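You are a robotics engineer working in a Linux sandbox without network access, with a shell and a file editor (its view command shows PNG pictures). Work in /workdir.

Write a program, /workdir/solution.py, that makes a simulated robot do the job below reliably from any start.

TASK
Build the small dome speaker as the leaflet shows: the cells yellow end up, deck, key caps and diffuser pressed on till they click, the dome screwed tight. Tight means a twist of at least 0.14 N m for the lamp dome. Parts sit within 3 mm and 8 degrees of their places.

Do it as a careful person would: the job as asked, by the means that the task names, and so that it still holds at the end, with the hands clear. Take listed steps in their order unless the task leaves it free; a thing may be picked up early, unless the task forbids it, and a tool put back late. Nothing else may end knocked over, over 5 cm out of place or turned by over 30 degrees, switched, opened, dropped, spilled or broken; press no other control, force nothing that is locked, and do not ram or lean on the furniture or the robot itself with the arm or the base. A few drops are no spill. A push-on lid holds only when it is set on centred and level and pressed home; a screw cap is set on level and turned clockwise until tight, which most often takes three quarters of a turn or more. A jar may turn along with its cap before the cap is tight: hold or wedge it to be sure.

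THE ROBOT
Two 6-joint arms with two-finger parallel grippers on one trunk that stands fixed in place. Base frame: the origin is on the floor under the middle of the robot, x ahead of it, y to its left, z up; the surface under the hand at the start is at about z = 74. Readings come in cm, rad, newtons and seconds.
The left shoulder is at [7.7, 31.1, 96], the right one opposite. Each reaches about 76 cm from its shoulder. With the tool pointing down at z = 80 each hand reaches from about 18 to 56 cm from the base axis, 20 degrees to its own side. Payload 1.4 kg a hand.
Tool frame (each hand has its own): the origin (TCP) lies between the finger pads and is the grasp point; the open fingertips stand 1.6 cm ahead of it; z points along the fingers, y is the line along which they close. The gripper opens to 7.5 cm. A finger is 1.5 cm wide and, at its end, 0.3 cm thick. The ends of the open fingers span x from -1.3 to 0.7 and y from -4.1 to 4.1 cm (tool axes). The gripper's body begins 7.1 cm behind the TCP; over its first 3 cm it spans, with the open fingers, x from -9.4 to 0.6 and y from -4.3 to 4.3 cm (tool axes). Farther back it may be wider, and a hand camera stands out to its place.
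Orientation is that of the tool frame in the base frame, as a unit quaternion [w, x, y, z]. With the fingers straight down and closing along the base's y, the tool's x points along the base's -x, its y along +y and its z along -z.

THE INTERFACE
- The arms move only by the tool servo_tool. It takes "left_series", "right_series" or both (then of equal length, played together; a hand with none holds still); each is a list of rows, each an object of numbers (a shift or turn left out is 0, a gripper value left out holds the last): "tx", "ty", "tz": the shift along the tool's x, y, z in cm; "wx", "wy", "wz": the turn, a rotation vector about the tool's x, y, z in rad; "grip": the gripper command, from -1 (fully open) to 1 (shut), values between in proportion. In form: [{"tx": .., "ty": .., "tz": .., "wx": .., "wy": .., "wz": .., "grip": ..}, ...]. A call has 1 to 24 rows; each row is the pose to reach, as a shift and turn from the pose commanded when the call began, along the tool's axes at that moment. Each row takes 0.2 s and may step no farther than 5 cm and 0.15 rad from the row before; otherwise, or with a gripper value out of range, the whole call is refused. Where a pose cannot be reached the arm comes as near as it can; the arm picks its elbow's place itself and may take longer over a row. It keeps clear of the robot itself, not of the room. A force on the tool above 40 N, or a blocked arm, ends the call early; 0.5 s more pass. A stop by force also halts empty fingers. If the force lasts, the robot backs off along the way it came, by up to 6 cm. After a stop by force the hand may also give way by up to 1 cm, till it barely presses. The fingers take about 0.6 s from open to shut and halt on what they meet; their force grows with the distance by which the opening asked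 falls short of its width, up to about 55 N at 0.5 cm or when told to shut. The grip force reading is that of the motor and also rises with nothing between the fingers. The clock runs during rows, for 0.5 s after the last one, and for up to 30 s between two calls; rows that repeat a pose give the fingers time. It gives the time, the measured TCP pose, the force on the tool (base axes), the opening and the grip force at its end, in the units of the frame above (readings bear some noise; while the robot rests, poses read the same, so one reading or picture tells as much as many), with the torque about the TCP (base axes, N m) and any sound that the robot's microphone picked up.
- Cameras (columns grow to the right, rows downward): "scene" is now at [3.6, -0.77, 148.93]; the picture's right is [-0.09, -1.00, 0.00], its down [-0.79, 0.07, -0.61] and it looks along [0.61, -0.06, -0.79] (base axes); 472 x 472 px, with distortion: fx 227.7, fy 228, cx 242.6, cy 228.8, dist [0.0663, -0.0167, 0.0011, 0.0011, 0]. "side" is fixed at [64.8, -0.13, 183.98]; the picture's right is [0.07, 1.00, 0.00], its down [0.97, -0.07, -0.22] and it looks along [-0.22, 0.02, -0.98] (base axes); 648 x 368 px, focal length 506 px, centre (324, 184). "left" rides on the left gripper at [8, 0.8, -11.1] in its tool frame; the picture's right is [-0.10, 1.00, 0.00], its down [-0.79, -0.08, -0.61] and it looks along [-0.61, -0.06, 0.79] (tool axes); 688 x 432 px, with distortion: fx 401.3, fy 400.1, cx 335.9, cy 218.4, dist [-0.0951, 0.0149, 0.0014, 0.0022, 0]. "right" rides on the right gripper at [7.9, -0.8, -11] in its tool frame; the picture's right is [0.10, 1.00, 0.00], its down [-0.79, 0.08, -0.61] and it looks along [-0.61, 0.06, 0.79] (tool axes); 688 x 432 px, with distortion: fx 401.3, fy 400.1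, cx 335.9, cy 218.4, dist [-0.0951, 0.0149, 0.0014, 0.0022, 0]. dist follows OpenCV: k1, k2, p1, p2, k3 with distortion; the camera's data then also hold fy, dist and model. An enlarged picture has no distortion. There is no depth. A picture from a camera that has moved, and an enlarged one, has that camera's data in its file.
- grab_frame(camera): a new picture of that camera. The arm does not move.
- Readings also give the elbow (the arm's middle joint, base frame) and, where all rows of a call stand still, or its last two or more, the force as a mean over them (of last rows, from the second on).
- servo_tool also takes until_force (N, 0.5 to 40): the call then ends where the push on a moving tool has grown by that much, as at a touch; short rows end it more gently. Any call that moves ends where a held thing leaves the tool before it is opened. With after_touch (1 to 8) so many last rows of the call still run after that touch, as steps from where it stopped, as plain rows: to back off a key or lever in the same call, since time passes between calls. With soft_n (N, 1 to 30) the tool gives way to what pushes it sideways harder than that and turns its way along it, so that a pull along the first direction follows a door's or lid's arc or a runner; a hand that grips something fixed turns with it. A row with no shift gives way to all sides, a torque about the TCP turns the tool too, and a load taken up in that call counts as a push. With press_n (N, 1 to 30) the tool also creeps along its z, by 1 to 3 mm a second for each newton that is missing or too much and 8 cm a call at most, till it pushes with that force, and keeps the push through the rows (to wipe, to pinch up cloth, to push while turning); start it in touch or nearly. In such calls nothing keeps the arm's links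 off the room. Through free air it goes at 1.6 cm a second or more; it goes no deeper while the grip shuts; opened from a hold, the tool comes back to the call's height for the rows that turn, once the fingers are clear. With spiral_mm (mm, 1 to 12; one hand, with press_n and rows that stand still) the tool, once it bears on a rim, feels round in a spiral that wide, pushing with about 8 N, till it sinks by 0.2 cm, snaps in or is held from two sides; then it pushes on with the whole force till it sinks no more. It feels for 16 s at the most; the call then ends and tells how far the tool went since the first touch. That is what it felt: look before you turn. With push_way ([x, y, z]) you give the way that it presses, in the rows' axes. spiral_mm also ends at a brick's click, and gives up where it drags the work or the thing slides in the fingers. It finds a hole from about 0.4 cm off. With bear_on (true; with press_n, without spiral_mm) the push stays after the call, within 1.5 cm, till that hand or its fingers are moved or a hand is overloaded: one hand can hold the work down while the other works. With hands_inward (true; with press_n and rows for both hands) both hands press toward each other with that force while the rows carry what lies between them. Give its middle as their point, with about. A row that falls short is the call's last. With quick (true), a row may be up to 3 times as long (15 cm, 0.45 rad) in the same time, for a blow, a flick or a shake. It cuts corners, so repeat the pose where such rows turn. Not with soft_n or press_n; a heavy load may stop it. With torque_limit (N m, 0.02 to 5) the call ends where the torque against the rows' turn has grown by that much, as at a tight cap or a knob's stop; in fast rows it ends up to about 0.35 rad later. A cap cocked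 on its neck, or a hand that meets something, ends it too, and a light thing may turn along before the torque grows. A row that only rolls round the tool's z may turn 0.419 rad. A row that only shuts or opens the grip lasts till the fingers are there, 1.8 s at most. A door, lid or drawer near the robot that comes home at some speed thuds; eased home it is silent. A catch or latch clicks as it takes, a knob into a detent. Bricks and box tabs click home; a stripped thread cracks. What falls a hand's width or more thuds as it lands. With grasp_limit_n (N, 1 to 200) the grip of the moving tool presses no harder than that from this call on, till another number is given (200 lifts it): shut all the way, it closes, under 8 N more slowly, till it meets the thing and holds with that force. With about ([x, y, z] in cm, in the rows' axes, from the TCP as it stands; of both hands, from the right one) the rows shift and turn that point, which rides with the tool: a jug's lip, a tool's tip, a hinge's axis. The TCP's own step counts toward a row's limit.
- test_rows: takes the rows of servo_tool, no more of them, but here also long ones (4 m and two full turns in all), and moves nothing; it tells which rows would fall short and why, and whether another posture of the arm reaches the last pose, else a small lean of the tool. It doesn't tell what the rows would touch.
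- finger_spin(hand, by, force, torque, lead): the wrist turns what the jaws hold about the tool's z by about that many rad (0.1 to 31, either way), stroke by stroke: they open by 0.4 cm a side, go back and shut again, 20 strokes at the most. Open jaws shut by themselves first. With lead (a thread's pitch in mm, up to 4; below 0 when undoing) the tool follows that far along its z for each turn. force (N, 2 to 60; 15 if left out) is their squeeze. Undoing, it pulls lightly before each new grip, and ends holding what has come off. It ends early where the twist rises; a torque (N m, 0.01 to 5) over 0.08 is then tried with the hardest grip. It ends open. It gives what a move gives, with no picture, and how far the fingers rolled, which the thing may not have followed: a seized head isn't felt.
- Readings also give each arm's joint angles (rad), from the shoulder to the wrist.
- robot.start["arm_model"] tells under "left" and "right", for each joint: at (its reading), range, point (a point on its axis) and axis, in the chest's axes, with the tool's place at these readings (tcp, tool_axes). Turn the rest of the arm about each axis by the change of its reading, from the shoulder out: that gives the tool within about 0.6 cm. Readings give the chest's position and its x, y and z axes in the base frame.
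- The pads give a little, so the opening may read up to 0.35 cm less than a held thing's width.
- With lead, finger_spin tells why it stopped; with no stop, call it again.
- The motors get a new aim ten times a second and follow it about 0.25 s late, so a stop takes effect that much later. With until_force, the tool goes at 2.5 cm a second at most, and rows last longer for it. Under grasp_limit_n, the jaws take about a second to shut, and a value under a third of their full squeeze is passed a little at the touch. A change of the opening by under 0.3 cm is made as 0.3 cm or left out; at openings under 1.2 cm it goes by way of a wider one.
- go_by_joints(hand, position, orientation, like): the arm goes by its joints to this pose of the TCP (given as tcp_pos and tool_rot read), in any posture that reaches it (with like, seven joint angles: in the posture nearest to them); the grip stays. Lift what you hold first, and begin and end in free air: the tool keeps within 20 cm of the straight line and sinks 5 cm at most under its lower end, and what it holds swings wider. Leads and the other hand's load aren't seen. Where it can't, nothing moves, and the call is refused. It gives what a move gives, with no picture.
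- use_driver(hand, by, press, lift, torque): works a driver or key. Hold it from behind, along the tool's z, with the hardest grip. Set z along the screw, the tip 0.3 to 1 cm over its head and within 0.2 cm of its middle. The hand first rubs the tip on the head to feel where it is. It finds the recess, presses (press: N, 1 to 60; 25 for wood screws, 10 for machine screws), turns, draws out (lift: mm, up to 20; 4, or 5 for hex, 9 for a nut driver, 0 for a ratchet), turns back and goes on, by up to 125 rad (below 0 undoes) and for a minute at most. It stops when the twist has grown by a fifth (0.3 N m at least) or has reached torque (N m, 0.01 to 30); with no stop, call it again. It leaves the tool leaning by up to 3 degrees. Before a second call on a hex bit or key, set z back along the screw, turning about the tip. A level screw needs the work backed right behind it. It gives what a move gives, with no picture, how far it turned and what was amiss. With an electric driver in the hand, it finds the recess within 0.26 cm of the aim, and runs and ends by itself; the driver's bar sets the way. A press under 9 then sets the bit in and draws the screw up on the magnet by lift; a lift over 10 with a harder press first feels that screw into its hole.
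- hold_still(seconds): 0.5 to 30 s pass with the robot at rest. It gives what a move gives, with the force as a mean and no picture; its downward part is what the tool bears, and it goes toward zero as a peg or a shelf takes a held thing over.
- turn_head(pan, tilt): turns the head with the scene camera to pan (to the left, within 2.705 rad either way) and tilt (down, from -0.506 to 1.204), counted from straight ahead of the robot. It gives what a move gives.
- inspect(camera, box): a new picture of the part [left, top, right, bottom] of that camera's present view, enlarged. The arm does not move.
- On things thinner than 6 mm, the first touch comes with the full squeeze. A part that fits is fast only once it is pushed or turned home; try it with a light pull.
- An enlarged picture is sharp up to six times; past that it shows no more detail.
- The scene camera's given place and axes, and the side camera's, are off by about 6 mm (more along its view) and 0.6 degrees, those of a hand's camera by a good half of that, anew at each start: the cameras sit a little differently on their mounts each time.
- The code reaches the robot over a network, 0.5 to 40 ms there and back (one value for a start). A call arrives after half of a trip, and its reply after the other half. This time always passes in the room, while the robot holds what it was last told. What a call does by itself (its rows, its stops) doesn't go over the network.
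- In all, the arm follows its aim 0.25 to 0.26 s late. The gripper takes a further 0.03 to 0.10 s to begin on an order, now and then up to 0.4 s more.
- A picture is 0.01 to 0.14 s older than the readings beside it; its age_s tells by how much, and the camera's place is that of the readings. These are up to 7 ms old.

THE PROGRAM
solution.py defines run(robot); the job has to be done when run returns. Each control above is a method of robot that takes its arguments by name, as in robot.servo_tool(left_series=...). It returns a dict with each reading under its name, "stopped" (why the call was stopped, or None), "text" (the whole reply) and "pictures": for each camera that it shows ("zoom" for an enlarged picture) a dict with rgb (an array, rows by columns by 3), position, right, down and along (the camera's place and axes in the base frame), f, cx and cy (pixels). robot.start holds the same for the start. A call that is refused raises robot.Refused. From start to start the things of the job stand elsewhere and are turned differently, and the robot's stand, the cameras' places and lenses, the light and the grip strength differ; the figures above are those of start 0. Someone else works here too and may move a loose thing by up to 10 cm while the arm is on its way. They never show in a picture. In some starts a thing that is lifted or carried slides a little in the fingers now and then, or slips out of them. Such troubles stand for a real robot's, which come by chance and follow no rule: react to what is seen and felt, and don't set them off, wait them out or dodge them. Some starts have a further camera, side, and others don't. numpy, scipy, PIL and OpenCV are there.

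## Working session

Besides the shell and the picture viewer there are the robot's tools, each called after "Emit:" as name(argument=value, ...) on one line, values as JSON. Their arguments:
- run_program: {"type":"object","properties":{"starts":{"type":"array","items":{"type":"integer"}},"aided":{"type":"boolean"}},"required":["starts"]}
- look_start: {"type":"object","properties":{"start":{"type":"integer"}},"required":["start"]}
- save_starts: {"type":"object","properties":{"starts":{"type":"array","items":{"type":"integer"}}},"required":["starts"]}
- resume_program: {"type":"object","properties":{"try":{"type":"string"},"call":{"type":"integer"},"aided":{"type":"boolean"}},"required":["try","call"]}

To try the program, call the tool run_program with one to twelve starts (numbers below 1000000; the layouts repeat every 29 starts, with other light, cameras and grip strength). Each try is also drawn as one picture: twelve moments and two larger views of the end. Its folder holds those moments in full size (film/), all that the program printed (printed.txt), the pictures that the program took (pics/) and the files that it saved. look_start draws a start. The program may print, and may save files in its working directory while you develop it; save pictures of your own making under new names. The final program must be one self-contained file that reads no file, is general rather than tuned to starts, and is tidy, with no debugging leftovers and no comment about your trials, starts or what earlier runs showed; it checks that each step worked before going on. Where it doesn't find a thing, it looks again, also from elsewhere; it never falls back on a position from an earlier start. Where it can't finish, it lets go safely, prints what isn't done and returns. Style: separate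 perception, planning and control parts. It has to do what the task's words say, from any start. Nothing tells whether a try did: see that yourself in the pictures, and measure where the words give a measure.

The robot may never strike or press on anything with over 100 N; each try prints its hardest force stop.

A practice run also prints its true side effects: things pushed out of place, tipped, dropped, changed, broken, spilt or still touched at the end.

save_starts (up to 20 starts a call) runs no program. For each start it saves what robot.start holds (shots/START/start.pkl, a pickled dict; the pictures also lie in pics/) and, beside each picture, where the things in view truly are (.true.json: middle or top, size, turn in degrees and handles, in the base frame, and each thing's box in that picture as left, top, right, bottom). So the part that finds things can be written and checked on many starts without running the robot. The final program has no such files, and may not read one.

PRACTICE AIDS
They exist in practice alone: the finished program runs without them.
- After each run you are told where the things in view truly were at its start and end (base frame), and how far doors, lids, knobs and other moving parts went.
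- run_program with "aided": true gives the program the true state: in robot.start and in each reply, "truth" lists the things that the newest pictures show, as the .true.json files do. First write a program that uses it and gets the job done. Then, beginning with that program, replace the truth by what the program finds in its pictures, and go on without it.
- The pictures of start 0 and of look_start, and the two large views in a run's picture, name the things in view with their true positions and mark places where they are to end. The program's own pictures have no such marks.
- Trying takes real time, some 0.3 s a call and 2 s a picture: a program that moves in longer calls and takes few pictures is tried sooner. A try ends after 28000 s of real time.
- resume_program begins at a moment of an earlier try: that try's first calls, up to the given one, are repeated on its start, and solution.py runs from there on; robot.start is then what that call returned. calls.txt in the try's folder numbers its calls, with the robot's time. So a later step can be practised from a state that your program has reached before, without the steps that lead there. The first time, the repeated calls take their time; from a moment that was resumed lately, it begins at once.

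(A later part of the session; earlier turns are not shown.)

```bash
cd /workdir; cat src/30_plan.py src/40_control.py
```

```text
# ======================================================================
# Planning
# ======================================================================

def hand_balls(gap):
    """The gripper, its wrist and its camera as balls (x, y, z, radius) in the tool's frame."""
    balls = []
    for z in (1.55, 1.2, 0.8, 0.3, -0.3, -1.1, -1.9, -2.7, -3.5, -4.3, -5.0, -6.0, -6.9):
        front, inner, outer = (np.interp(-z, -FINGER[:, 0], FINGER[:, i]) for i in (1, 2, 3))
        for x in np.linspace(front, FINGER_BACK, 2 + int((FINGER_BACK - front) / 0.5)):
            balls += [(x, side * (gap / 2 + y), z, 0.0) for side in (-1, 1)
                      for y in np.linspace(max(inner, 0), outer, 2 + int((outer - inner) / 1.2))]
    balls += [(x, y, -8.4, 1.6) for x in np.linspace(-8.4, -0.4, 6) for y in np.linspace(-3.6, 3.6, 6)]
    balls += [(-4.4, 0, z, 4.2) for z in (-12, -16, -20, -24)]
    balls += [(8.6, y, -12.2, 3.0) for y in (-0.8, 0.8)] + [(3.5, 0, -13, 2.0)]
    return np.array(balls)


def part_balls(part):
    """Points on the rims of a part, in its own frame."""
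    balls = []
    for x, y, _, radius, bottom, top in part.design.solids:
        angles = np.linspace(0, 2 * np.pi, 6 + int(6 * radius), endpoint=False)
        for z in np.linspace(bottom, top, 2 + int((top - bottom) / 2)):
            balls += [(x + radius * np.cos(a), y + radius * np.sin(a), z, 0.0) for a in angles]
    return np.array(balls)


def moved_balls(frame, balls):
    return np.c_[apply(frame, balls[:, :3]), balls[:, 3]]


class Room:
    """The free space around one hand."""

    def __init__(self, world, hand, placed=None):
        """placed maps parts to poses that stand in for their present ones, or to None to leave them out."""
        places = {part: part.pose() for part in world.known() if part.parent is not hand} | (placed or {})
        self.parts = [(part, place, inverse(place), np.array(part.design.solids, float).T)
                      for part, place in places.items() if place is not None]
        self.table = world.table.pose()[2, 3]
        other, = (each for each in world.hands.values() if each is not hand)
        elbow, wrist = other.kinematics.forward(other.joints)[2][2:4]
        gripper = hand_balls(other.gap)
        gripper = np.r_[gripper[gripper[:, 3] > 0], gripper[gripper[:, 3] == 0][::12] + (0, 0, 0, 0.7)]
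        self.other_arm = np.r_[moved_balls(other.pose(), gripper), np.c_[np.linspace(elbow, wrist, 7), np.full(7, 5.0)]]

    def clearance(self, balls, floor):
        """How far some balls keep from everything, a plane at floor over the table included."""
        points, radii = balls[:, :3], balls[:, 3]
        least = (points[:, 2] - 1.3 * radii).min() - self.table - floor
        low, high = points.min(0) - 9, points.max(0) + 9
        for part, place, back, (x, y, inner, outer, bottom, top) in self.parts:
            if (place[:2, 3] > low[:2]).all() and (place[:2, 3] < high[:2]).all():
                local = apply(back, points)
                ring = np.hypot(local[:, :1] - x, local[:, 1:2] - y)
                side = np.maximum(np.where(inner > 0, inner - ring, -np.inf), ring - outer)
                over = np.maximum(bottom - local[:, 2:], local[:, 2:] - top)
                distance = np.hypot(np.maximum(side, 0), np.maximum(over, 0)) + np.minimum(np.maximum(side, over), 0)
                least = min(least, (distance.min(1) - radii).min())
        coarse = np.r_[balls[radii > 0], balls[::10]]
        apart = cdist(coarse[:, :3], self.other_arm[:, :3]) - coarse[:, 3:] - self.other_arm[:, 3]
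        return min(least, apart.min() - 2.0, FAR_EDGE - (points[:, 0] + radii).max())


FAR_EDGE = 73.0     # the hands stay short of the leaflet and of what stands behind the trays


def is_folded(hand, tool):
    """Whether the hand's camera would come close to its own shoulder."""
    return np.hypot(*(apply(tool, (8.6, 0, -12.2))[:2] - hand.kinematics.base)) < 10.0


def strain(hand, tool):
    """A cost for the arm's posture at a pose of its tool; infinite where it cannot get there."""
    joints = hand.joints_for(tool)
    if joints is None:
        return np.inf
    spare = np.minimum(joints - hand.kinematics.limits[:, 0], hand.kinematics.limits[:, 1] - joints)
    spare[2] -= 0.25
    if spare.min() < 0.04 or is_folded(hand, tool):
        return np.inf
    return float((np.maximum(0, 1 - spare / 0.4) ** 2).sum() * 2 + 0.12 * joints[5] ** 2 + (joints[4] - np.pi / 2) ** 2)


def grip_pose(design, heading, tilt, side):
    """The tool's pose in a part's frame when it holds the part."""
    rotation = hand_rotation(heading, tilt)
    spot = {"foot": (side * POST_X, 0, 0), "grille": 4.55 * side * rotation[:, 1]}.get(design.name, (0, 0, 0))
    pad = np.array([0.5 * np.sin(tilt) - 0.1, 0, FINGER_TIP])
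    height = design.grip_height + max((FINGER_BACK - pad[0]) * np.sin(tilt), 0)
    return pose(np.array(spot) + (0, 0, height) - rotation @ pad, rotation)


def opening(design, spare):
    return float(np.clip(design.width + 2 * spare, 1.4, FULL_GAP))


@dataclass
class Transfer:
    """How a part gets to its goal: the hand, its pose on the part, and the part's turn about its axis there."""

    cost: float
    hand: Hand = None
    grip: np.ndarray = None
    spin: float = 0.0


def plan_transfer(world, hand, part, goal, spins):
    """The best way for a hand to take a part and set it at a goal; spins are (turn, cost) pairs."""
    design, start = part.design, part.pose()
    ends = {"take": (Room(world, hand), hand_balls(opening(design, TAKE_SPARE)), 4.0),
            "leave": (Room(world, hand, {part: None}), hand_balls(opening(design, LEAVE_SPARE)), design.entry + 3.5)}
    known = {}

    def cost_at(end, tool):
        key = end, (tool.round(2) + 0.0).tobytes()
        if key not in known:
            room, balls, lift = ends[end]
            known[key] = strain(hand, tool)
            if np.isfinite(known[key]):
                clearance = room.clearance(moved_balls(tool, balls), 0.0)
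                known[key] += 4 * max(0.0, 1 - clearance / 0.6) ** 2 if clearance > 0.1 else np.inf
            if np.isfinite(known[key]):
                known[key] += 0.3 * strain(hand, shifted(tool, (0, 0, lift)))
        return known[key]

    takes = []
    for side in (-1, 1) if design.name in ("foot", "grille") else (1,):
        for heading in np.arange(0, 360, 90 if design.name == "board" else 10) * DEG:
            for tilt in np.arange(0, 45, 4) * DEG:
                grip = grip_pose(design, heading, tilt, side)
                takes.append((cost_at("take", start @ grip) + 6 * (tilt - 0.07) ** 2, grip))
    best = Transfer(np.inf)
    for take_cost, grip in sorted(takes, key=lambda take: take[0])[:60]:
        for spin, spin_cost in spins:
            if take_cost + spin_cost < best.cost:
                cost = take_cost + spin_cost + cost_at("leave", goal @ upright(0, 0, 0, spin) @ grip)
                if cost < best.cost:
                    best = Transfer(cost, hand, grip, spin)
    return best


TAKE_SPARE, LEAVE_SPARE = 0.6, 0.35     # between each open jaw and the part


def free_spots(world, part):
    """Places on the bare table between the robot and the trays where a part has room."""
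    spots = [world.table.pose() @ upright(x, side * y, 0) for x in (29, 26) for y in (14, 20, 26) for side in (-1, 1)]
    return [spot for spot in spots if all(np.hypot(*(other.middle() - spot[:3, 3])[:2]) > other.shape.radius
                                          + part.shape.radius + 4 for other in world.known(but=[part]))]


def plan_spot(world, hand, part):
    """Where a hand can set down the part that it holds."""
    room, balls = Room(world, hand), hand_balls(opening(part.design, LEAVE_SPARE))
    places = [spot @ upright(0, 0, 0, yaw * DEG) for spot in free_spots(world, part) for yaw in range(0, 360, 30)]
    for place in sorted(places, key=lambda place: strain(hand, place @ inverse(part.local()))):
        if room.clearance(moved_balls(place @ inverse(part.local()), balls), 0.0) > 0.1:
            return place
    return None


def view_pose(point, rotation, distance, angle=22 * DEG):
    """A pose of the tool from which its camera sees a point clear of the fingers."""
    return pose(point - rotation @ (8 - distance * np.sin(angle), 0, distance * np.cos(angle) - 11), rotation)


def plan_view(world, hand, part, heading, tilt):
    """A free pose near this heading and tilt from which a hand's camera sees a part, or None."""
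    room, balls = Room(world, hand), hand_balls(FULL_GAP)
    distance = max(19.0, 4.4 * np.hypot(part.shape.radius, part.shape.height / 2))
    options = [(abs(turn) / 20 + abs(lean) / 10 + back / 4, turn, lean, back) for turn in range(-120, 121, 20)
               for lean in (-20, -10, 0, 10, 20, 30) for back in (0, 3, 6, 10)]
    for _, turn, lean, back in sorted(options):
        tool = view_pose(part.middle(), hand_rotation(heading + turn * DEG, tilt + lean * DEG), distance + back)
        if strain(hand, tool) < 4 and room.clearance(moved_balls(tool, balls), TRAY_RIM) > 2:
            return tool
    return None


def interpolate(hand, start, goal, stride):
    """Tool poses and joint readings on an arc about the arm's base; None if out of reach."""
    first, last = hand.joints_for(start), hand.joints_for(goal)
    if first is None or last is None:
        return None
    length = max(np.linalg.norm((goal - start)[:3, 3]), 32 * np.linalg.norm(difference(start, goal)[3:]),
                 28 * np.abs(last - first).max())
    path, base, limits = [], hand.kinematics.base, hand.kinematics.limits
    ends = np.array([(np.hypot(*(end[:2, 3] - base)), hand.kinematics.bearing(end[:3, 3]), end[2, 3])
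                     for end in (start, goal)])
    for share in np.linspace(0, 1, 2 + int(length / stride))[1:]:
        blend = first + share * (last - first) + hand.offsets()
        radius, bearing, z = ends[0] + share * (ends[1] - ends[0])
        tool = pose((base[0] + radius * np.cos(bearing), base[1] + radius * np.sin(bearing), z),
                    hand.kinematics.forward(blend)[0][:3, :3])
        joints = hand.joints_for(tool, blend)
        if joints is None or (joints < limits[:, 0]).any() or (joints > limits[:, 1]).any():
            return None
        path.append((tool, joints))
    return path


def plan_route(world, hand, goal, gap):
    """The lowest free way for a hand and its load: up, across and down. Returns its corners, or None."""
    start, room = hand.pose(), Room(world, hand)
    balls = np.concatenate([hand_balls(hand.gap), hand_balls(gap)[::3]]
                           + [moved_balls(part.local(), part_balls(part)) for part in world.parts if part.parent is hand])

    def clearance(tool):
        return room.clearance(moved_balls(tool, balls), TRAY_RIM - 0.5)

    def is_free(first, last, margin):
        path = interpolate(hand, first, last, 1.2)
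        return path is not None and all(clearance(tool) >= margin for tool, _ in path[::2] + path[1::2])

    def corners_over(end):
        margin, inward = min(1.0, clearance(end) - 0.2), np.r_[unit(hand.kinematics.base - end[:2, 3]), 0]
        for height in (0, 1.5, 3, 5, 7.5, 10, 13, 17):
            for pull in (0, 3, 6):
                corner = shifted(end, pull * inward + (0, 0, height))
                if np.isfinite(strain(hand, corner)) or not height + pull:
                    if clearance(corner) >= 1.0 and is_free(end, corner, margin):
                        yield height + pull, corner
                    break

    pairs = [(a + b, up, down) for (a, up), (b, down) in product(corners_over(start), corners_over(goal))]
    for _, up, down in sorted(pairs, key=lambda pair: pair[0]):
        if is_free(up, down, 1.0):
            return [up, down, goal]
    return None


# ======================================================================
# Control
# ======================================================================

class Trouble(Exception):
    """A step has not worked."""


class Arm:
    """Moves one soft arm. The poses given to it are true poses of its tool."""

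    ROW = ("tx", "ty", "tz", "wx", "wy", "wz")
    STIFFNESS = 100.0 * np.array([70, 70, 66, 12, 10, 10])      # N cm for a rad of each joint
    FRICTION_LAG = 0.35                                         # how far the tool trails its command

    def __init__(self, world, side):
        self.world, self.hand = world, world.hands[side]
        self.command = self.hand.reading
        self.heard = ""

    def play(self, commands, grip=None, **options):
        """Runs through some commanded poses; tells whether the arm went to the end."""
        poses, last = [], self.command
        for command in commands:
            step = difference(last, command)
            count = 1 + int(max(np.linalg.norm(step[:3]) / 4.5, np.linalg.norm(step[3:]) / 0.12))
            poses += [nudged(last, step * (i + 1) / count) for i in range(count)]
            last = command
        for first in range(0, len(poses), 16):
            batch = poses[first:first + 16]
            rows = [dict(zip(self.ROW, difference(self.command, each).tolist())) for each in batch]
            if grip is not None:
                rows = [row | {"grip": grip} for row in rows]
            reply = self.world.robot.servo_tool(**{self.hand.side + "_series": rows}, **options)
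            self.world.take(reply)
            self.heard += reply["text"]
            cut_short = reply["stopped"] or "out of reach" in reply["text"]
            self.command = self.hand.reading if cut_short else batch[-1]
            if cut_short:
                return False
        return True

    # ---- the gripper

    def set_gap(self, gap):
        self.play([self.command], grip=float(np.clip(1 - 2 * gap / FULL_GAP, -1, 1)))

    def clamp(self, force):
        self.play([self.command], grip=1.0, grasp_limit_n=force)

    # ---- free motion

    def travel(self, goal, gap=None):
        """Goes to a pose around whatever is in the way, and sets the jaws to a gap."""
        corners = plan_route(self.world, self.hand, goal, gap or self.hand.gap)
        if corners is None:
            raise Trouble(f"the {self.hand.side} hand has no free way")
        start = self.hand.pose()
        for corner, stride in zip(corners, (2.0, 3.0, 1.5)):
            if np.abs(corner - start).max() > 1e-6:
                path = interpolate(self.hand, start, corner, stride)
                commands = [self.hand.kinematics.forward(joints)[0] for _, joints in path]
                if not self.play(commands):
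                    raise Trouble(f"the {self.hand.side} hand was stopped on its way")
                self.command = nudged(self.command, 0.4 * difference(self.command, self.hand.reading))
            if gap and abs(gap - self.hand.gap) > 0.25:
                self.set_gap(gap)
            start = corner

    def move_toward(self, tool, rows=1):
        """Moves the command by as much as the tool lies from a pose."""
        joints = self.hand.joints_for(tool, self.hand.joints)
        if joints is None:
            raise Trouble(f"the {self.hand.side} hand cannot reach")
        self._move_command(self.hand.kinematics.forward(joints)[0], rows)

    def _move_command(self, wanted, rows):
        reading = self.hand.reading
        goal = pose(self.command[:3, 3] + (wanted - reading)[:3, 3],
                    wanted[:3, :3] @ reading[:3, :3].T @ self.command[:3, :3])
        step = difference(self.command, goal)
        if not self.play([nudged(self.command, step * (i + 1) / rows) for i in range(rows)]):
            raise Trouble(f"the {self.hand.side} hand was stopped")

    def rise(self, height):
        """Goes straight up, slowly."""
        self.move_toward(shifted(self.hand.pose(), (0, 0, height + 2 * self.FRICTION_LAG)), 2 + int(height / 0.8))

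    # ---- motion close to things

    def lower(self, goal, point, height, step=0.25, gain=0.6):
        """Steers a point of the tool down to a height over where it lies at the goal.

        Ends early where something holds the tool up. Returns the height that is left over the goal.
        """
        lost, allowance = 0.0, 0.7 + 2 * self.FRICTION_LAG
        while True:
            now = self.hand.pose()
            spot = apply(now, point)
            miss = apply(goal, point) - spot
            left = -miss[2] - height
            if left < 0.06 or lost > allowance:
                return -miss[2]
            drop = float(np.clip(left, 0.12, max(step, 0.4 * left) if lost < 0.3 else step))
            turn = rot(gain * rotvec(goal[:3, :3] @ now[:3, :3].T))
            self.move_toward(pose(spot + (*gain * miss[:2], -drop), turn @ now[:3, :3]) @ pose(-point),
                             1 + int(drop / 0.5))
            sunk = spot[2] - apply(self.hand.pose(), point)[2]
            lost = max(0.0, lost + drop - sunk)
            if sunk > 0.6 * drop and allowance > 0.7:
                lost, allowance = 0.0, 0.7

    def _bearing(self, joints, point, force):
        """The command that makes a point of the tool push straight down while the joints stay as they are."""
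        tool, jacobian, _ = self.hand.kinematics.forward(joints + self.hand.offsets())
        push = np.array([0, 0, -force])
        yielding = jacobian.T @ np.r_[push, np.cross(tool[:3, :3] @ point, push)] / self.STIFFNESS
        return self.hand.kinematics.forward(joints + yielding)[0]

    def ease(self):
        """Takes the push off whatever the tool bears on."""
        sunk = self.hand.reading[2, 3] - self.command[2, 3]
        self.play([nudged(self.command, share * difference(self.command, self.hand.reading))
                   for share in np.linspace(0, 1, 2 + int(max(sunk, 0) / 1.5))[1:]])

    def press(self, point, forces, done):
        """Pushes a point of the tool straight down with growing force till done() says so."""
        joints, trim = self.hand.joints, inverse(self.hand.reading) @ self.command
        for force in forces:
            if done():
                break
            step = difference(self.command, self._bearing(joints, point, force) @ trim)
            if not self.play([nudged(self.command, share * step) for share in (0.5, 1, 1)]):
                break
        self.ease()
        return done()

    def bear_along(self, tools, point, force, **options):
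        """Goes through some poses while a point of the tool pushes down."""
        joints = [self.hand.joints_for(tool, self.hand.joints) for tool in tools]
        return self.play([self._bearing(each, point, force) for each in joints], **options)
```

```bash
cd /workdir; cat src/50_build.py dev/tail.py dev/exp_dome.py dev/tk2.py
```

```text
# ======================================================================
# The assembly
# ======================================================================

PARKING = {"left": pose((25, 45, 98), hand_rotation(0.6, 0)), "right": pose((24, -48, 98), hand_rotation(-0.7, 0))}
SITE, SITE_YAW = np.array([32.0, 0.0]), -80 * DEG     # where both hands reach the speaker well
SEARCH_ORDER = ("board", "foot", "grille", "driver", "deck", "dome", "cell", "spacer", "red key cap",
                "yellow key cap", "diffuser")
GRIP_FORCE = 200
FINGERTIP = np.array([0, 0, FINGER_TIP])
ATTEMPTS = 6


class Assembly:
    def __init__(self, robot):
        self.world = World(robot)
        self.arms = {side: Arm(self.world, side) for side in PARKING}
        self.foot = self.world.foot

    def other(self, arm):
        return next(each for each in self.arms.values() if each is not arm)

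    def nearest_arm(self, part):
        return min(self.arms.values(), key=lambda arm: np.hypot(*(part.middle()[:2] - arm.hand.kinematics.base)))

    # ---- finding things

    def survey(self):
        """Checks with the head camera where the loose parts are."""
        world = self.world
        for side, arm in self.arms.items():
            arm.travel(PARKING[side])
        views = world.head_views()
        loose = sorted((part for part in world.parts if not part.done), key=lambda part: SEARCH_ORDER.index(part.name))
        for part in loose:
            if part.parent and not world.is_still_there(part, views):
                part.parent = None
        for part in loose:
            if not part.parent:
                world.find(part, views)

    def examine(self, arm, part, turn=0.0, tilt=20 * DEG, gap=None):
        """Looks at a loose part from nearby."""
        view = plan_view(self.world, arm.hand, part, arm.hand.kinematics.bearing(part.middle()) + turn, tilt)
        if view is None:
            raise Trouble(f"the {part.name} cannot be seen from nearby")
        arm.travel(view, gap)
        if not self.world.look(arm.hand, part, match_any_heading):
            part.false_leads.append(part.middle())
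            part.parent = None
            raise Trouble(f"the {part.name} is not where it was")

    def calibrate(self, arm):
        """Looks at the foot from several sides, which shows how far the joints lie from their readings."""
        for turn, tilt in ((0, 35), (35, 20), (-35, 20)):
            self.examine(arm, self.foot, turn * DEG, tilt * DEG)

    def watch(self, arm):
        """Sets a hand where its camera has the speaker in view, out of the other hand's way."""
        side = 1 if arm.hand.side == "right" else -1
        middle = apply(self.foot.pose(), (0, 0, 8))
        for heading, distance in product((65, 75, 55, 85), (40, 36, 44)):
            tool = view_pose(middle, hand_rotation(side * heading * DEG, 40 * DEG), distance, 20 * DEG)
            if strain(arm.hand, tool) < 3:
                if np.linalg.norm(difference(arm.hand.pose(), tool)[:3]) > 3:
                    arm.travel(tool, FULL_GAP)
                return

    # ---- taking and setting down

    def take(self, arm, part, plan):
        """Grips a part as plan() says once the part has been seen from nearby."""
        world, hand, design = self.world, arm.hand, part.design
        self.examine(arm, part, gap=opening(design, TAKE_SPARE))
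        transfer = plan()
        if transfer.grip is None:
            raise Trouble(f"the {part.name} is out of reach")
        top = min(part.shape.height - design.grip_height, 2.5)
        arm.travel(shifted(part.pose() @ transfer.grip, (0, 0, top + 1.3)))
        for height in (top + 0.1, 0):
            if not world.look(hand, part):
                raise Trouble(f"the {part.name} is not under the hand")
            if arm.lower(part.pose() @ transfer.grip, FINGERTIP, height) > height + 0.2:
                raise Trouble(f"the fingers came down on the {part.name}")
        arm.clamp(GRIP_FORCE)
        if not self.grips(hand, part):
            raise Trouble(f"the jaws missed the {part.name}")
        world.hold(part, hand, transfer.grip)
        arm.rise(2.0)
        self.check_hold(hand, part)
        world.look(hand, part)
        return transfer

    @staticmethod
    def grips(hand, part):
        return max(part.design.width - 0.45, 0.15) < hand.gap < part.design.width + 0.35

    def check_hold(self, hand, part):
        if not self.grips(hand, part):
            part.parent = None
            raise Trouble(f"the {part.name} slipped out of the fingers")

    def let_go(self, arm, part):
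        arm.ease()
        arm.set_gap(opening(part.design, LEAVE_SPARE))

    def set_down(self, arm, part, place):
        """Sets the part in a hand down on the table."""
        world, hand = self.world, arm.hand
        arm.travel(shifted(place @ inverse(part.local()), (0, 0, 2.2)))
        self.check_hold(hand, part)
        part.doubt(0.1, 0.02, 0.1, 0.01, 0.04, 0.01)
        world.look(hand, part)
        arm.lower(place @ inverse(part.local()), part.local()[:3, 3], -1.0)
        rest = upright(*part.pose()[:2, 3], place[2, 3], yaw_of(part.pose()))
        self.let_go(arm, part)
        world.rest(part, rest, 0.3, 0.05)
        arm.rise(min(part.shape.height - part.design.grip_height, 3) + 1.5)
        world.look(hand, part)

    def bring_foot(self):
        """Sets the foot down where both hands can work on it."""
        world, foot = self.world, self.foot
        arm = self.nearest_arm(foot)
        self.calibrate(arm)
        site = world.table.pose() @ upright(*SITE, 0, SITE_YAW)
        spins = [(turn * DEG, (turn / 40) ** 2) for turn in range(-170, 181, 10)]
        transfer = self.take(arm, foot, lambda: plan_transfer(world, arm.hand, foot, site, spins))
        self.set_down(arm, foot, site @ upright(0, 0, 0, transfer.spin))
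        self.watch(arm)
        self.calibrate(self.other(arm))

    # ---- fitting

    def guides(self):
        """The parts of the speaker that show where the next part has to go."""
        done = {each.name: each for each in self.world.parts if each.done}
        names = (("deck", "grille") if "deck" in done else ("grille", "driver", "foot") if "grille" in done
                 else ("foot", "board", "driver"))
        return [done[name] for name in names if name in done]

    def align(self, arm, part):
        """Looks at a part and the speaker with both hands' cameras; tells whether the part was seen."""
        world, guides = self.world, self.guides()
        hands = arm.hand, self.other(arm).hand
        views = [world.picture_of(hand, [part, guides[0]]) for hand in hands]
        if not any([world.sight(hand.camera, view, guide) for guide in guides for hand, view in zip(hands, views)]):
            raise Trouble("the speaker is not where it was")
        world.sight_fingers(hands[1].camera, views[1], hands[0])
        return any([world.sight(hand.camera, view, part) for hand, view in zip(hands, views)])

    def fit(self, part):
        world, design = self.world, part.design
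        arm = self.nearest_arm(part)
        hand = arm.hand
        self.watch(self.other(arm))
        spins = [(0.0, 0.0)] if design.keyed else [(turn * DEG, 0.0) for turn in range(0, 360, 10)]
        transfer = self.take(arm, part, lambda: plan_transfer(world, hand, part, world.seat(part), spins))
        planned = world.seat(part) @ upright(0, 0, 0, transfer.spin) @ transfer.grip

        def goal():
            seat = world.seat(part)
            if not design.keyed:
                seat = seat @ upright(0, 0, 0, yaw_of(inverse(seat) @ planned @ part.local()))
            return seat @ inverse(part.local())

        arm.travel(shifted(goal(), (0, 0, design.entry + 1.8)))
        self.check_hold(hand, part)
        part.doubt(0.1, 0.02, 0.1, 0.01, 0.04, 0.01)
        arm.heard = ""
        for attempt in range(4):
            for height in (0.5, -0.35):
                self.align(arm, part)
                left = arm.lower(goal(), part.local()[:3, 3], design.entry + height)
                self.check_hold(hand, part)
            if left < design.entry - 0.2:
                left = arm.lower(goal(), part.local()[:3, 3], -0.6, gain=0.3)
                report("seated", part, left)
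                if left < design.proud + 0.2:
                    break
            arm.ease()
            arm.rise(design.entry + 1.0 - left)
            part.doubt(0.1, 0.02, 0.1, 0.01, 0.04, 0.01)
            self.foot.doubt(0.1, 0.1, 0, 0, 0, 0.02)
        else:
            raise Trouble(f"the {part.name} does not go on")
        if design.clicks and not arm.press(part.local()[:3, 3], range(4, 31, 3), lambda: "snap" in arm.heard):
            raise Trouble(f"the {part.name} does not click")
        if part.name == "dome":
            self.screw(arm, part)
        place = part.pose()
        self.let_go(arm, part)
        world.settle(part, place)
        arm.rise(design.entry + 2.5)
        seen = self.align(arm, part)
        report("placed", part, seen, difference(pose(design.seat), part.local()))

    def screw(self, arm, part):
        pass

    # ---- the whole job

    def recover(self):
        """Frees the hands after a step has gone wrong, and looks again where things are."""
        world = self.world
        for arm in self.arms.values():
            part = world.held_by(arm.hand)
            arm.ease()
            if part and self.grips(arm.hand, part):
                self.set_down(arm, part, plan_spot(world, arm.hand, part))
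            elif part:
                part.parent = None
            if arm.hand.gripping:
                arm.set_gap(arm.hand.gap + 1.0)
        self.survey()

    def build(self):
        for arm in self.arms.values():
            self.world.look_at_fingers(arm.hand)
        self.survey()
        for part in self.world.parts:
            for attempt in range(ATTEMPTS):
                try:
                    if attempt:
                        self.recover()
                    if not part.parent:
                        raise Trouble(f"the {part.name} is nowhere to be seen")
                    self.bring_foot() if part is self.foot else self.fit(part)
                    part.done = True
                    break
                except Trouble as trouble:
                    report("TROUBLE", trouble)
            if not part.done:
                break


def report(*words):
    pass


def run(robot):
    Assembly(robot).build()


# ---------------- development hooks ----------------
import pickle, time, traceback, os
np.set_printoptions(precision=2, suppress=True, linewidth=200)
NAMES={'speaker foot':'foot','battery cell':'cell','circuit board':'board','spacer sleeve':'spacer','speaker driver':'driver','grille sleeve':'grille','lamp deck':'deck','power key cap':'red key cap','light key cap':'yellow key cap','light diffuser':'diffuser','lamp dome':'dome'}
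class DBG: calls=0; truth=[]; pics=0; t0=time.time(); clock=0; last=None; world=None; overlay={}; all=[]; verbose=True
def say(*a):
    with open('log.txt','a') as f: print('[%d %.0fs]'%(DBG.calls,DBG.clock),*a,file=f)
def report(*words):
    say('REPORT',*[w.name if isinstance(w,Part) else w for w in words])
    if words[0]=='TROUBLE': print(DBG.calls,words[1])
class Spy:
    def __init__(s,robot): s._r=robot; s.start=robot.start; s.Refused=robot.Refused
    def __getattr__(s,n):
        f=getattr(s._r,n)
        def g(**k):
            r=f(**k); DBG.calls+=1; DBG.clock=r.get('clock',DBG.clock)
            if n in('inspect','grab_frame'): DBG.truth=r.get('truth',[]); DBG.pics+=1
            else:
                extra=[l for l in r['text'].split('\n') if l.strip() and not l.startswith(('clock','left_','right_','chest','head pan','left joints','right joints','stops so far'))]
                if extra: say('TEXT',n,' | '.join(extra)[:300])
            return r
        return g
def _truth_of(part):
    ts=[t for t in DBG.truth if NAMES.get(t['name'])==part.name]
    if not ts: return None
    return min(ts,key=lambda t:np.linalg.norm(np.array(t['centre'])-part.middle()))
_M=Match.__init__
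def _mi(s,*a,**k): _M(s,*a,**k); s.guess=a[2]; DBG.last=s; DBG.all.append(s)
Match.__init__=_mi
def _draw(view,m,ok):
    key=id(view)
    if key not in DBG.overlay:
        DBG.overlay={key:(view,DBG.calls,(255*(view.rgb/255.)**0.6).astype(np.uint8))}|dict(list(DBG.overlay.items())[:2])
    _,n,im=DBG.overlay[key]
    o=Outline(view,m.shape,m.frame,m.others)
    if o.count:
        for p in o.place(m.frame)[0]: cv2.circle(im,tuple(np.round(p*16).astype(int)),12,(0,255,0) if ok else (255,0,0),-1,cv2.LINE_AA,4)
    cv2.imwrite('ov_%04d_%d.jpg'%(n,view.serial),im[::-1,::-1,::-1],[1,88])
_V=View.__init__
def _vi(s,p): _V(s,p); s.serial=DBG.pics
View.__init__=_vi
_S=World.sight
def _side(camera): return camera.parent.side[0] if camera.parent else 'h'
def _sight(s,camera,view,part,*a,**k):
    guess=s.belief.predict(camera,part)[0]; DBG.all=[]; ok=_S(s,camera,view,part,*a,**k)
    ms=[m for m in DBG.all if hasattr(m,'surprise')] or DBG.all; m=ms[-1]
    if ok is None: return ok
    t=_truth_of(part); d=difference(guess,m.frame)
    say('  sight p%d'%view.serial,_side(camera),part.name,('OK' if len(DBG.all)==1 or a else 'OK2') if ok else 'NO','sc %.2f n %.0f col %.2f sur %s'%(m.score,m.samples,m.colour_score(),'/'.join('%.0f'%getattr(x,'surprise',-1) for x in ms)),'d',d[:3],(d[3:]/DEG).round(1),
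        *(('err',part.middle()-t['centre'],'yaw %.1f'%(wrap(yaw_of(part.pose())-t['yaw']*DEG)/DEG) if part.design.keyed else '','lean %.1f/%s'%(lean_of(part.pose())/DEG,t['tilt'])) if t else ()))
    _draw(view,m,ok); return ok
World.sight=_sight
_F=World.sight_fingers
def _sf(s,camera,view,owner):
    ok=_F(s,camera,view,owner); m=DBG.last; d=difference(m.guess,m.frame)
    if m.samples: say('  fingers p%d'%view.serial,_side(camera),owner.side[0],'OK' if ok else 'NO','sc %.2f n %.0f sur %.0f'%(m.score,m.samples,getattr(m,'surprise',-1)),'d',d[:3],(d[3:]/DEG).round(1)); _draw(view,m,ok)
    return ok
World.sight_fingers=_sf
def _wrap(cls,name,show):
    f=getattr(cls,name)
    def g(s,*a,**k):
        r=f(s,*a,**k); show(s,r,*a,**k); return r
    setattr(cls,name,g)
def _ht(tool): return '%s h%.0f t%.0f'%(tool[:3,3],np.degrees(np.arctan2(-tool[0,1],tool[1,1])),np.degrees(np.arcsin(-tool[2,0])))
_wrap(World,'find',lambda s,r,part,*a,**k: say('find',part.name,r,part.middle(),'%.0f'%(yaw_of(part.pose())/DEG)))
_wrap(Arm,'travel',lambda s,r,goal,*a,**k: say('travel',s.hand.side[0],_ht(goal),'miss',(s.hand.pose()-goal)[:3,3],'gap',s.hand.gap))
_wrap(Arm,'lower',lambda s,r,goal,point,height,*a,**k: say('lower',s.hand.side[0],'to %.2f left %.2f'%(height,r),'miss',apply(s.hand.pose(),point)-apply(goal,point),difference(goal,s.hand.pose())[3:]/DEG,'F',s.hand.force))
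_wrap(Arm,'clamp',lambda s,r,*a,**k: say('clamp gap',s.hand.gap))
_P=Arm.play
def _play(s,commands,*a,**k):
    r=_P(s,commands,*a,**k)
    with open('steps.txt','a') as f: print(DBG.calls,s.hand.side[0],len(commands),'read',s.hand.reading[:3,3],'lag',(s.hand.reading-s.command)[:3,3],difference(s.command,s.hand.reading)[3:]/DEG,'F',s.hand.force,'T',s.hand.torque,'gap',s.hand.gap,file=f)
    return r
Arm.play=_play
_run=run
def run(robot):
    try: _run(Spy(robot))
    except Exception: say('EXC',traceback.format_exc()); print('EXC',traceback.format_exc()[-300:])
    say('end; pictures',DBG.pics,'cpu %.0f'%time.process_time(),'real %.0f'%(time.time()-DBG.t0))

def _build(self):
    for arm in self.arms.values(): self.world.look_at_fingers(arm.hand)
    self.survey()
    for part in self.world.parts:
        if part.name in ('foot','grille','deck','dome'):
            self.bring_foot() if part is self.foot else self.fit(part)
            part.done=True
Assembly.build=_build
def _screw(self,arm,part):
    hand=arm.hand; W=self.world; deck=[p for p in W.parts if p.name=='deck'][0]; obs=self.other(arm).hand
    total=0; done=False
    for stroke in range(5):
        axis=W.seat(part); point=part.local()[:3,3]; tool=hand.pose()
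        def at(a): return axis@upright(0,0,0,a)@inverse(axis)@tool
        end=0
        while end>-4 and np.isfinite(strain(hand,at(end-0.1))) and abs(hand.joints_for(at(end-0.1))[5]-hand.joints_for(at(end))[5])<1: end-=0.1
        say('stroke',stroke,'range',end/DEG)
        arm.bear_along([tool]*3,point,PRESS)
        a=0
        while a>end:
            stp=0.15 if abs(hand.torque[2])<0.1 else 0.03
            ok=arm.bear_along([at(a-stp/2),at(a-stp)],point,PRESS); a-=stp; total+=stp
            turned=yaw_of(hand.pose()@inverse(tool))
            say('turn %.0f a %.1f lag %.2f'%(total/DEG,a/DEG,wrap(turned-a)/DEG),'z %.3f'%(apply(inverse(axis)@hand.pose(),point)[2]),'F',hand.force,'T',hand.torque,'gap',hand.gap)
            DBG.hi=getattr(DBG,'hi',0)+(abs(hand.torque[2])>0.15)
            if DBG.hi and DBG.hi%4==1:
                DBG.hi+=1; W.foot.doubt(.1,.1,0,0,0,.05); W.look(obs,deck); say('  truth',[(t['name'],t['yaw'],t['centre']) for t in DBG.truth if t['name'] in('lamp deck','lamp dome')])
            if DBG.hi>20 or not ok: done=True; break
        if done: break
        arm.ease(); place=part.pose(); arm.set_gap(6.6); W.look(obs,deck); say('  truth',[(t['name'],t['yaw'],t['centre']) for t in DBG.truth if t['name'] in('lamp deck','lamp dome')])
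        tool=hand.pose(); back=0
        while back<4 and np.isfinite(strain(hand,at(back+0.1))) and abs(hand.joints_for(at(back+0.1))[5]-hand.joints_for(at(back))[5])<1: back+=0.1
        arm.bear_along([at(x) for x in np.arange(0.1,back+.01,0.1)],point,0); arm.move_toward(at(back))
        arm.clamp(GRIP_FORCE)
Assembly.screw=_screw
_run2=run
def run(robot):
    global PRESS
    PRESS=6 if robot.start['right_tcp_pos'][0]==31.0 else 14
    _run2(robot)
import glob,pickle,os,sys,json,time
import numpy as np
np.set_printoptions(precision=2, suppress=True, linewidth=170)
for n in sorted(glob.glob('/workdir/src/*.py')): exec(compile(open(n).read(),n,'exec'),globals())
NAMES={'speaker foot':'foot','battery cell':'cell','circuit board':'board','spacer sleeve':'spacer','speaker driver':'driver','grille sleeve':'grille','lamp deck':'deck','power key cap':'red key cap','light key cap':'yellow key cap','light diffuser':'diffuser','lamp dome':'dome'}
def tpose(t): return upright(t['centre'][0],t['centre'][1],t['foot_top_z'][0],t['yaw']*DEG)
class Fake:
    def __init__(s,st): s.start=st
def fake_world(s):
    st=pickle.load(open(f'/workdir/shots/{s}/start.pkl','rb')); W=World(Fake(st)); T={}
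    for f in glob.glob(f'/workdir/shots/{s}/pics/*.true.json'):
        for t in json.load(open(f))['things']: T[(t['name'],tuple(t['centre']))]=t
    for t in T.values():
        p=[p for p in W.parts if p.name==NAMES.get(t['name']) and not p.parent]
        if p: W.rest(p[0],tpose(t),0.1,0.01)
    return W
def put(h,tool):
    j=h.joints_for(tool); h.move_to(h.kinematics.forward(j)[0],j)
def ht(tool): return round(np.degrees(np.arctan2(-tool[0,1],tool[1,1]))),round(np.degrees(np.arcsin(-tool[2,0])))
from PIL import Image
def load_pic(path):
    d=json.load(open(path[:-4]+'.json')); d['rgb']=np.array(Image.open(path).convert('RGB')); return d
```

```bash
cd /workdir; ls runs/012_start1 | head -30; grep -v "^\[.*  sight\|  fingers" runs/012_start1/log.txt | sed -n '/stroke 0/,$p' | cut -c1-210 | awk 'NR%3==1 || /stroke|truth|TEXT|REPORT/' | head -90
```

```text
calls.txt
film
film.png
log.txt
ov_0001_1.jpg
ov_0002_2.jpg
ov_0015_11.jpg
ov_0017_12.jpg
ov_0019_13.jpg
ov_0022_14.jpg
ov_0024_15.jpg
ov_0029_16.jpg
ov_0036_17.jpg
ov_0040_18.jpg
ov_0049_19.jpg
ov_0054_20.jpg
ov_0056_21.jpg
ov_0058_22.jpg
ov_0063_23.jpg
ov_0065_24.jpg
ov_0071_25.jpg
ov_0079_26.jpg
ov_0084_27.jpg
ov_0084_28.jpg
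ov_0091_29.jpg
ov_0091_30.jpg
ov_0104_31.jpg
ov_0104_32.jpg
ov_0107_33.jpg
ov_0109_34.jpg
[190 212s] stroke 0 range -120.3211369774729
[194 216s] turn 26 a -25.8 lag 0.87 z 0.395 F [ 1.8  1.  16. ] T [-0.04 -0.01  0.09] gap 5.5
[197 219s] turn 52 a -51.6 lag 0.74 z 0.364 F [ 0.9  0.4 14.8] T [-0.15  0.14  0.06] gap 5.5
[200 222s] turn 77 a -77.3 lag 0.83 z 0.345 F [ 0.6  0.6 14.7] T [-0.4   0.1   0.09] gap 5.5
[203 225s] turn 103 a -103.1 lag 0.35 z 0.303 F [-0.8 -0.6 14.6] T [-0.41  0.1   0.06] gap 5.5
[206 227s] turn 122 a -122.0 lag 0.30 z 0.316 F [ 0.9  0.7 15.1] T [-0.29  0.22  0.04] gap 5.5
[209 229s]   truth [('lamp deck', -90.0, [32.6, -0.5, 84.6]), ('lamp dome', -138.0, [32.6, -0.5, 88.2])]
[214 241s] stroke 1 range -223.4535401010212
[218 245s] turn 148 a -25.8 lag 0.54 z 0.212 F [-1.4 -1.  11.3] T [0.32 0.   0.04] gap 5.5
[221 248s] turn 174 a -51.6 lag 0.70 z 0.205 F [-0.4  1.3 14.9] T [ 0.13 -0.13  0.06] gap 5.5
[224 251s] turn 199 a -77.3 lag 0.94 z 0.170 F [-3.  -1.2 13.7] T [-0.06 -0.01  0.07] gap 5.5
[227 254s] turn 225 a -103.1 lag 0.87 z 0.145 F [-0.7 -0.2 12.9] T [0.04 0.13 0.09] gap 5.47
[230 257s] turn 251 a -128.9 lag 0.56 z 0.119 F [-3.2 -1.6 12.8] T [-0.04 -0.07  0.  ] gap 5.47
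[233 260s] turn 277 a -154.7 lag 0.98 z 0.096 F [ 0.4  0.5 15.3] T [ 0.17 -0.15  0.08] gap 5.47
[236 262s] turn 303 a -180.5 lag 0.60 z 0.092 F [-0.2  0.5 14.9] T [0.03 0.1  0.05] gap 5.47
[239 265s] turn 328 a -206.3 lag 0.66 z 0.056 F [ 0.2  1.4 15. ] T [-0.08  0.02  0.06] gap 5.47
[242 268s] turn 354 a -232.0 lag 1.91 z 0.043 F [ 1.3  2.4 15.1] T [-0.09  0.01  0.08] gap 5.47
[245 270s]   truth [('lamp deck', -91.0, [32.6, -0.5, 84.6]), ('lamp dome', -7.0, [32.6, -0.5, 88.0])]
[250 282s] stroke 2 range -229.18311805232938
[254 286s] turn 380 a -25.8 lag 2.12 z -0.073 F [-2.5 -1.9 14.6] T [ 0.08 -0.03  0.08] gap 5.45
[257 289s] turn 406 a -51.6 lag 2.06 z -0.080 F [-0.2 -1.4 12.6] T [0.13 0.14 0.04] gap 5.45
[260 292s] turn 425 a -70.5 lag 2.30 z -0.075 F [-1.3  0.2 13.4] T [ 0.12 -0.11  0.02] gap 5.45
[263 295s] turn 450 a -96.3 lag 1.95 z -0.105 F [-0.2  0.5 14.6] T [ 0.28 -0.09  0.02] gap 5.45
[266 297s] turn 476 a -122.0 lag 2.24 z -0.115 F [ 0.6 -0.8 14. ] T [ 0.34 -0.02  0.09] gap 5.45
[269 300s] turn 502 a -147.8 lag 2.16 z -0.146 F [-0.8  0.2 14.7] T [ 0.34 -0.25  0.07] gap 5.45
[272 303s] turn 528 a -173.6 lag 2.43 z -0.168 F [ 1.1 -0.1 14.4] T [0.01 0.01 0.08] gap 5.45
[275 306s] turn 553 a -199.4 lag 2.16 z -0.213 F [-0.3 -1.8 14.2] T [ 0.24 -0.26  0.08] gap 5.45
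[278 308s] turn 579 a -225.2 lag 2.07 z -0.232 F [-1.   1.7 14.3] T [-0.18 -0.38  0.06] gap 5.45
[282 311s]   truth [('lamp deck', -91.0, [32.6, -0.5, 84.6]), ('lamp dome', 123.0, [32.6, -0.5, 87.9])]
[287 324s] clamp gap 5.42
[287 324s] stroke 3 range -223.4535401010212
[290 327s] turn 598 a -10.3 lag 1.93 z -0.367 F [ 2.3  2.3 14.4] T [-0.41  0.3   0.02] gap 5.42
[293 330s] turn 624 a -36.1 lag 2.21 z -0.381 F [-0.8 -0.9 14.6] T [-0.27  0.37  0.09] gap 5.42
[296 332s] turn 650 a -61.9 lag 2.31 z -0.432 F [ 1.1 -0.5 15.4] T [-0.11  0.45  0.06] gap 5.42
[299 335s] turn 676 a -87.7 lag 2.24 z -0.456 F [-0.9 -3.3 13.8] T [0.12 0.23 0.07] gap 5.42
[302 338s] turn 701 a -113.4 lag 2.43 z -0.471 F [ 1.2 -0.7 15.1] T [0.37 0.05 0.08] gap 5.42
[304 339s]   truth [('lamp deck', -92.0, [32.6, -0.5, 84.6]), ('lamp dome', 3.0, [32.6, -0.5, 87.8])]
[305 340s] turn 712 a -123.8 lag 2.65 z -0.480 F [ 0.3  0.7 14.6] T [ 0.27 -0.1   0.09] gap 5.42
[308 343s] turn 724 a -135.8 lag 3.41 z -0.483 F [-0.9 -1.6 13.4] T [ 0.3  -0.14  0.19] gap 5.42
[309 343s]   truth [('lamp deck', -93.0, [32.5, -0.5, 84.6]), ('lamp dome', -9.0, [32.5, -0.4, 87.7])]
[311 345s] turn 727 a -139.2 lag 3.03 z -0.455 F [-1.7  1.  13.6] T [ 0.29 -0.36  0.2 ] gap 5.42
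[313 346s]   truth [('lamp deck', -97.0, [32.4, -0.2, 84.6]), ('lamp dome', -15.0, [32.4, -0.2, 87.8])]
[314 347s] turn 731 a -142.7 lag 3.32 z -0.488 F [-2.7 -2.1 13.8] T [ 0.22 -0.26  0.19] gap 5.42
[317 349s]   truth [('lamp deck', -98.0, [32.3, -0.2, 84.6]), ('lamp dome', -19.0, [32.4, -0.2, 87.7])]
[320 352s] turn 739 a -151.3 lag 3.57 z -0.486 F [-0.4 -1.5 12.8] T [ 0.06 -0.07  0.26] gap 5.42
[321 352s]   truth [('lamp deck', -100.0, [32.3, -0.1, 84.6]), ('lamp dome', -25.0, [32.3, -0.1, 87.7])]
[323 354s] turn 743 a -154.7 lag 4.25 z -0.487 F [-0.1 -0.4 15.6] T [ 0.26 -0.27  0.38] gap 5.42
[325 355s]   truth [('lamp deck', -103.0, [32.2, 0.0, 84.6]), ('lamp dome', -29.0, [32.2, 0.0, 87.7])]
[330 359s] REPORT placed dome True [ 0.    0.02  0.06 -0.01  0.    2.25]
```

```bash
cd /workdir; tail -32 runs/012_start2/log.txt | cut -c1-230
```

```text
[54 73s] travel l [23.44  9.83 91.87] h-49 t35 miss [0.24 0.03 0.23] gap 7.49
[55 73s]   sight p20 l foot OK sc 0.60 n 268 col 0.82 sur 6 d [ 0.29  0.43 -0.58] [ 0.2  1.3 -2.5] err [-0.22  0.07  0.21] yaw -0.1 lean 0.4/0
[56 77s] travel l [23.04  2.08 94.81] h-14 t20 miss [-0.01  0.14 -0.1 ] gap 7.49
[57 77s]   sight p21 l foot OK sc 0.71 n 403 col 0.36 sur 12 d [-0.23  0.23  0.46] [-0.   0.1 -0.3] err [ 0.07 -0.22  0.18] yaw -0.6 lean 0.4/0
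[58 82s] travel l [31.5   8.86 94.78] h-84 t20 miss [-0.04 -0.13 -0.03] gap 7.49
[59 82s]   sight p22 l foot OK sc 0.64 n 394 col 0.73 sur 1 d [ 0.15  0.03 -0.09] [ 0.1 -0.2 -0.2] err [ 0.09 -0.24  0.18] yaw -0.6 lean 0.4/0
[60 85s] travel l [23.45 18.88 98.85] h-65 t40 miss [ 0.27 -0.03  0.16] gap 7.49
[63 91s] travel r [ 45.88 -49.88  92.33] h-27 t20 miss [ 0.22  0.36 -0.07] gap 1.51
[64 91s]   sight p23 r grille OK sc 0.64 n 235 col 0.85 sur 25 d [-0.32 -0.55  0.36] [-1.2 -0.2 -0.4] err [-0.45 -0.94 -0.28]  lean 0.4/0
[65 95s] travel r [ 53.78 -49.31  86.04] h-21 t16 miss [-0.15 -0.28  0.19] gap 1.51
[66 95s]   sight p24 r grille OK sc 0.56 n 233 col 0.87 sur 18 d [0.09 3.14 0.17] [-0.5  0.1 -1.1] err [-0.32 -0.8  -0.2 ]  lean 0.5/0
[67 96s] lower r to 1.80 left 1.85 miss [-0.29 -1.39  1.85] [-0.5   0.76 -0.36] F [ 5.4 -1.6  0.5]
[68 96s]   sight p25 r grille OK sc 0.64 n 262 col 0.72 sur 23 d [-0.03 -0.12  0.15] [-0.4 -0.1 -0.3] err [-0.33 -0.85 -0.24]  lean 0.6/0
[76 103s] lower r to 0.00 left -0.03 miss [-0.08  0.04 -0.03] [ 0.12  0.44 -0.12] F [-2.4  1.6 -0.5]
[77 104s] clamp gap 0.0
[77 104s] EXC Traceback (most recent call last):
  File "solution.py", line 1872, in run
    try: _run(Spy(robot))
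         ~~~~^^^^^^^^^^^^
  File "solution.py", line 1793, in run
    Assembly(robot).build()
    ~~~~~~~~~~~~~~~~~~~~~^^
  File "solution.py", line 1881, in _build
    self.bring_foot() if part is self.foot else self.fit(part)
                                                ~~~~~~~~^^^^^^
  File "solution.py", line 1709, in fit
    transfer = self.take(arm, part, lambda: plan_transfer(world, hand, part, world.seat(part), spins))
  File "solution.py", line 1638, in take
    raise Trouble(f"the jaws missed the {part.name}")
<run_path>.Trouble: the jaws missed the grille

[77 104s] end; pictures 25 cpu 30 real 143
```

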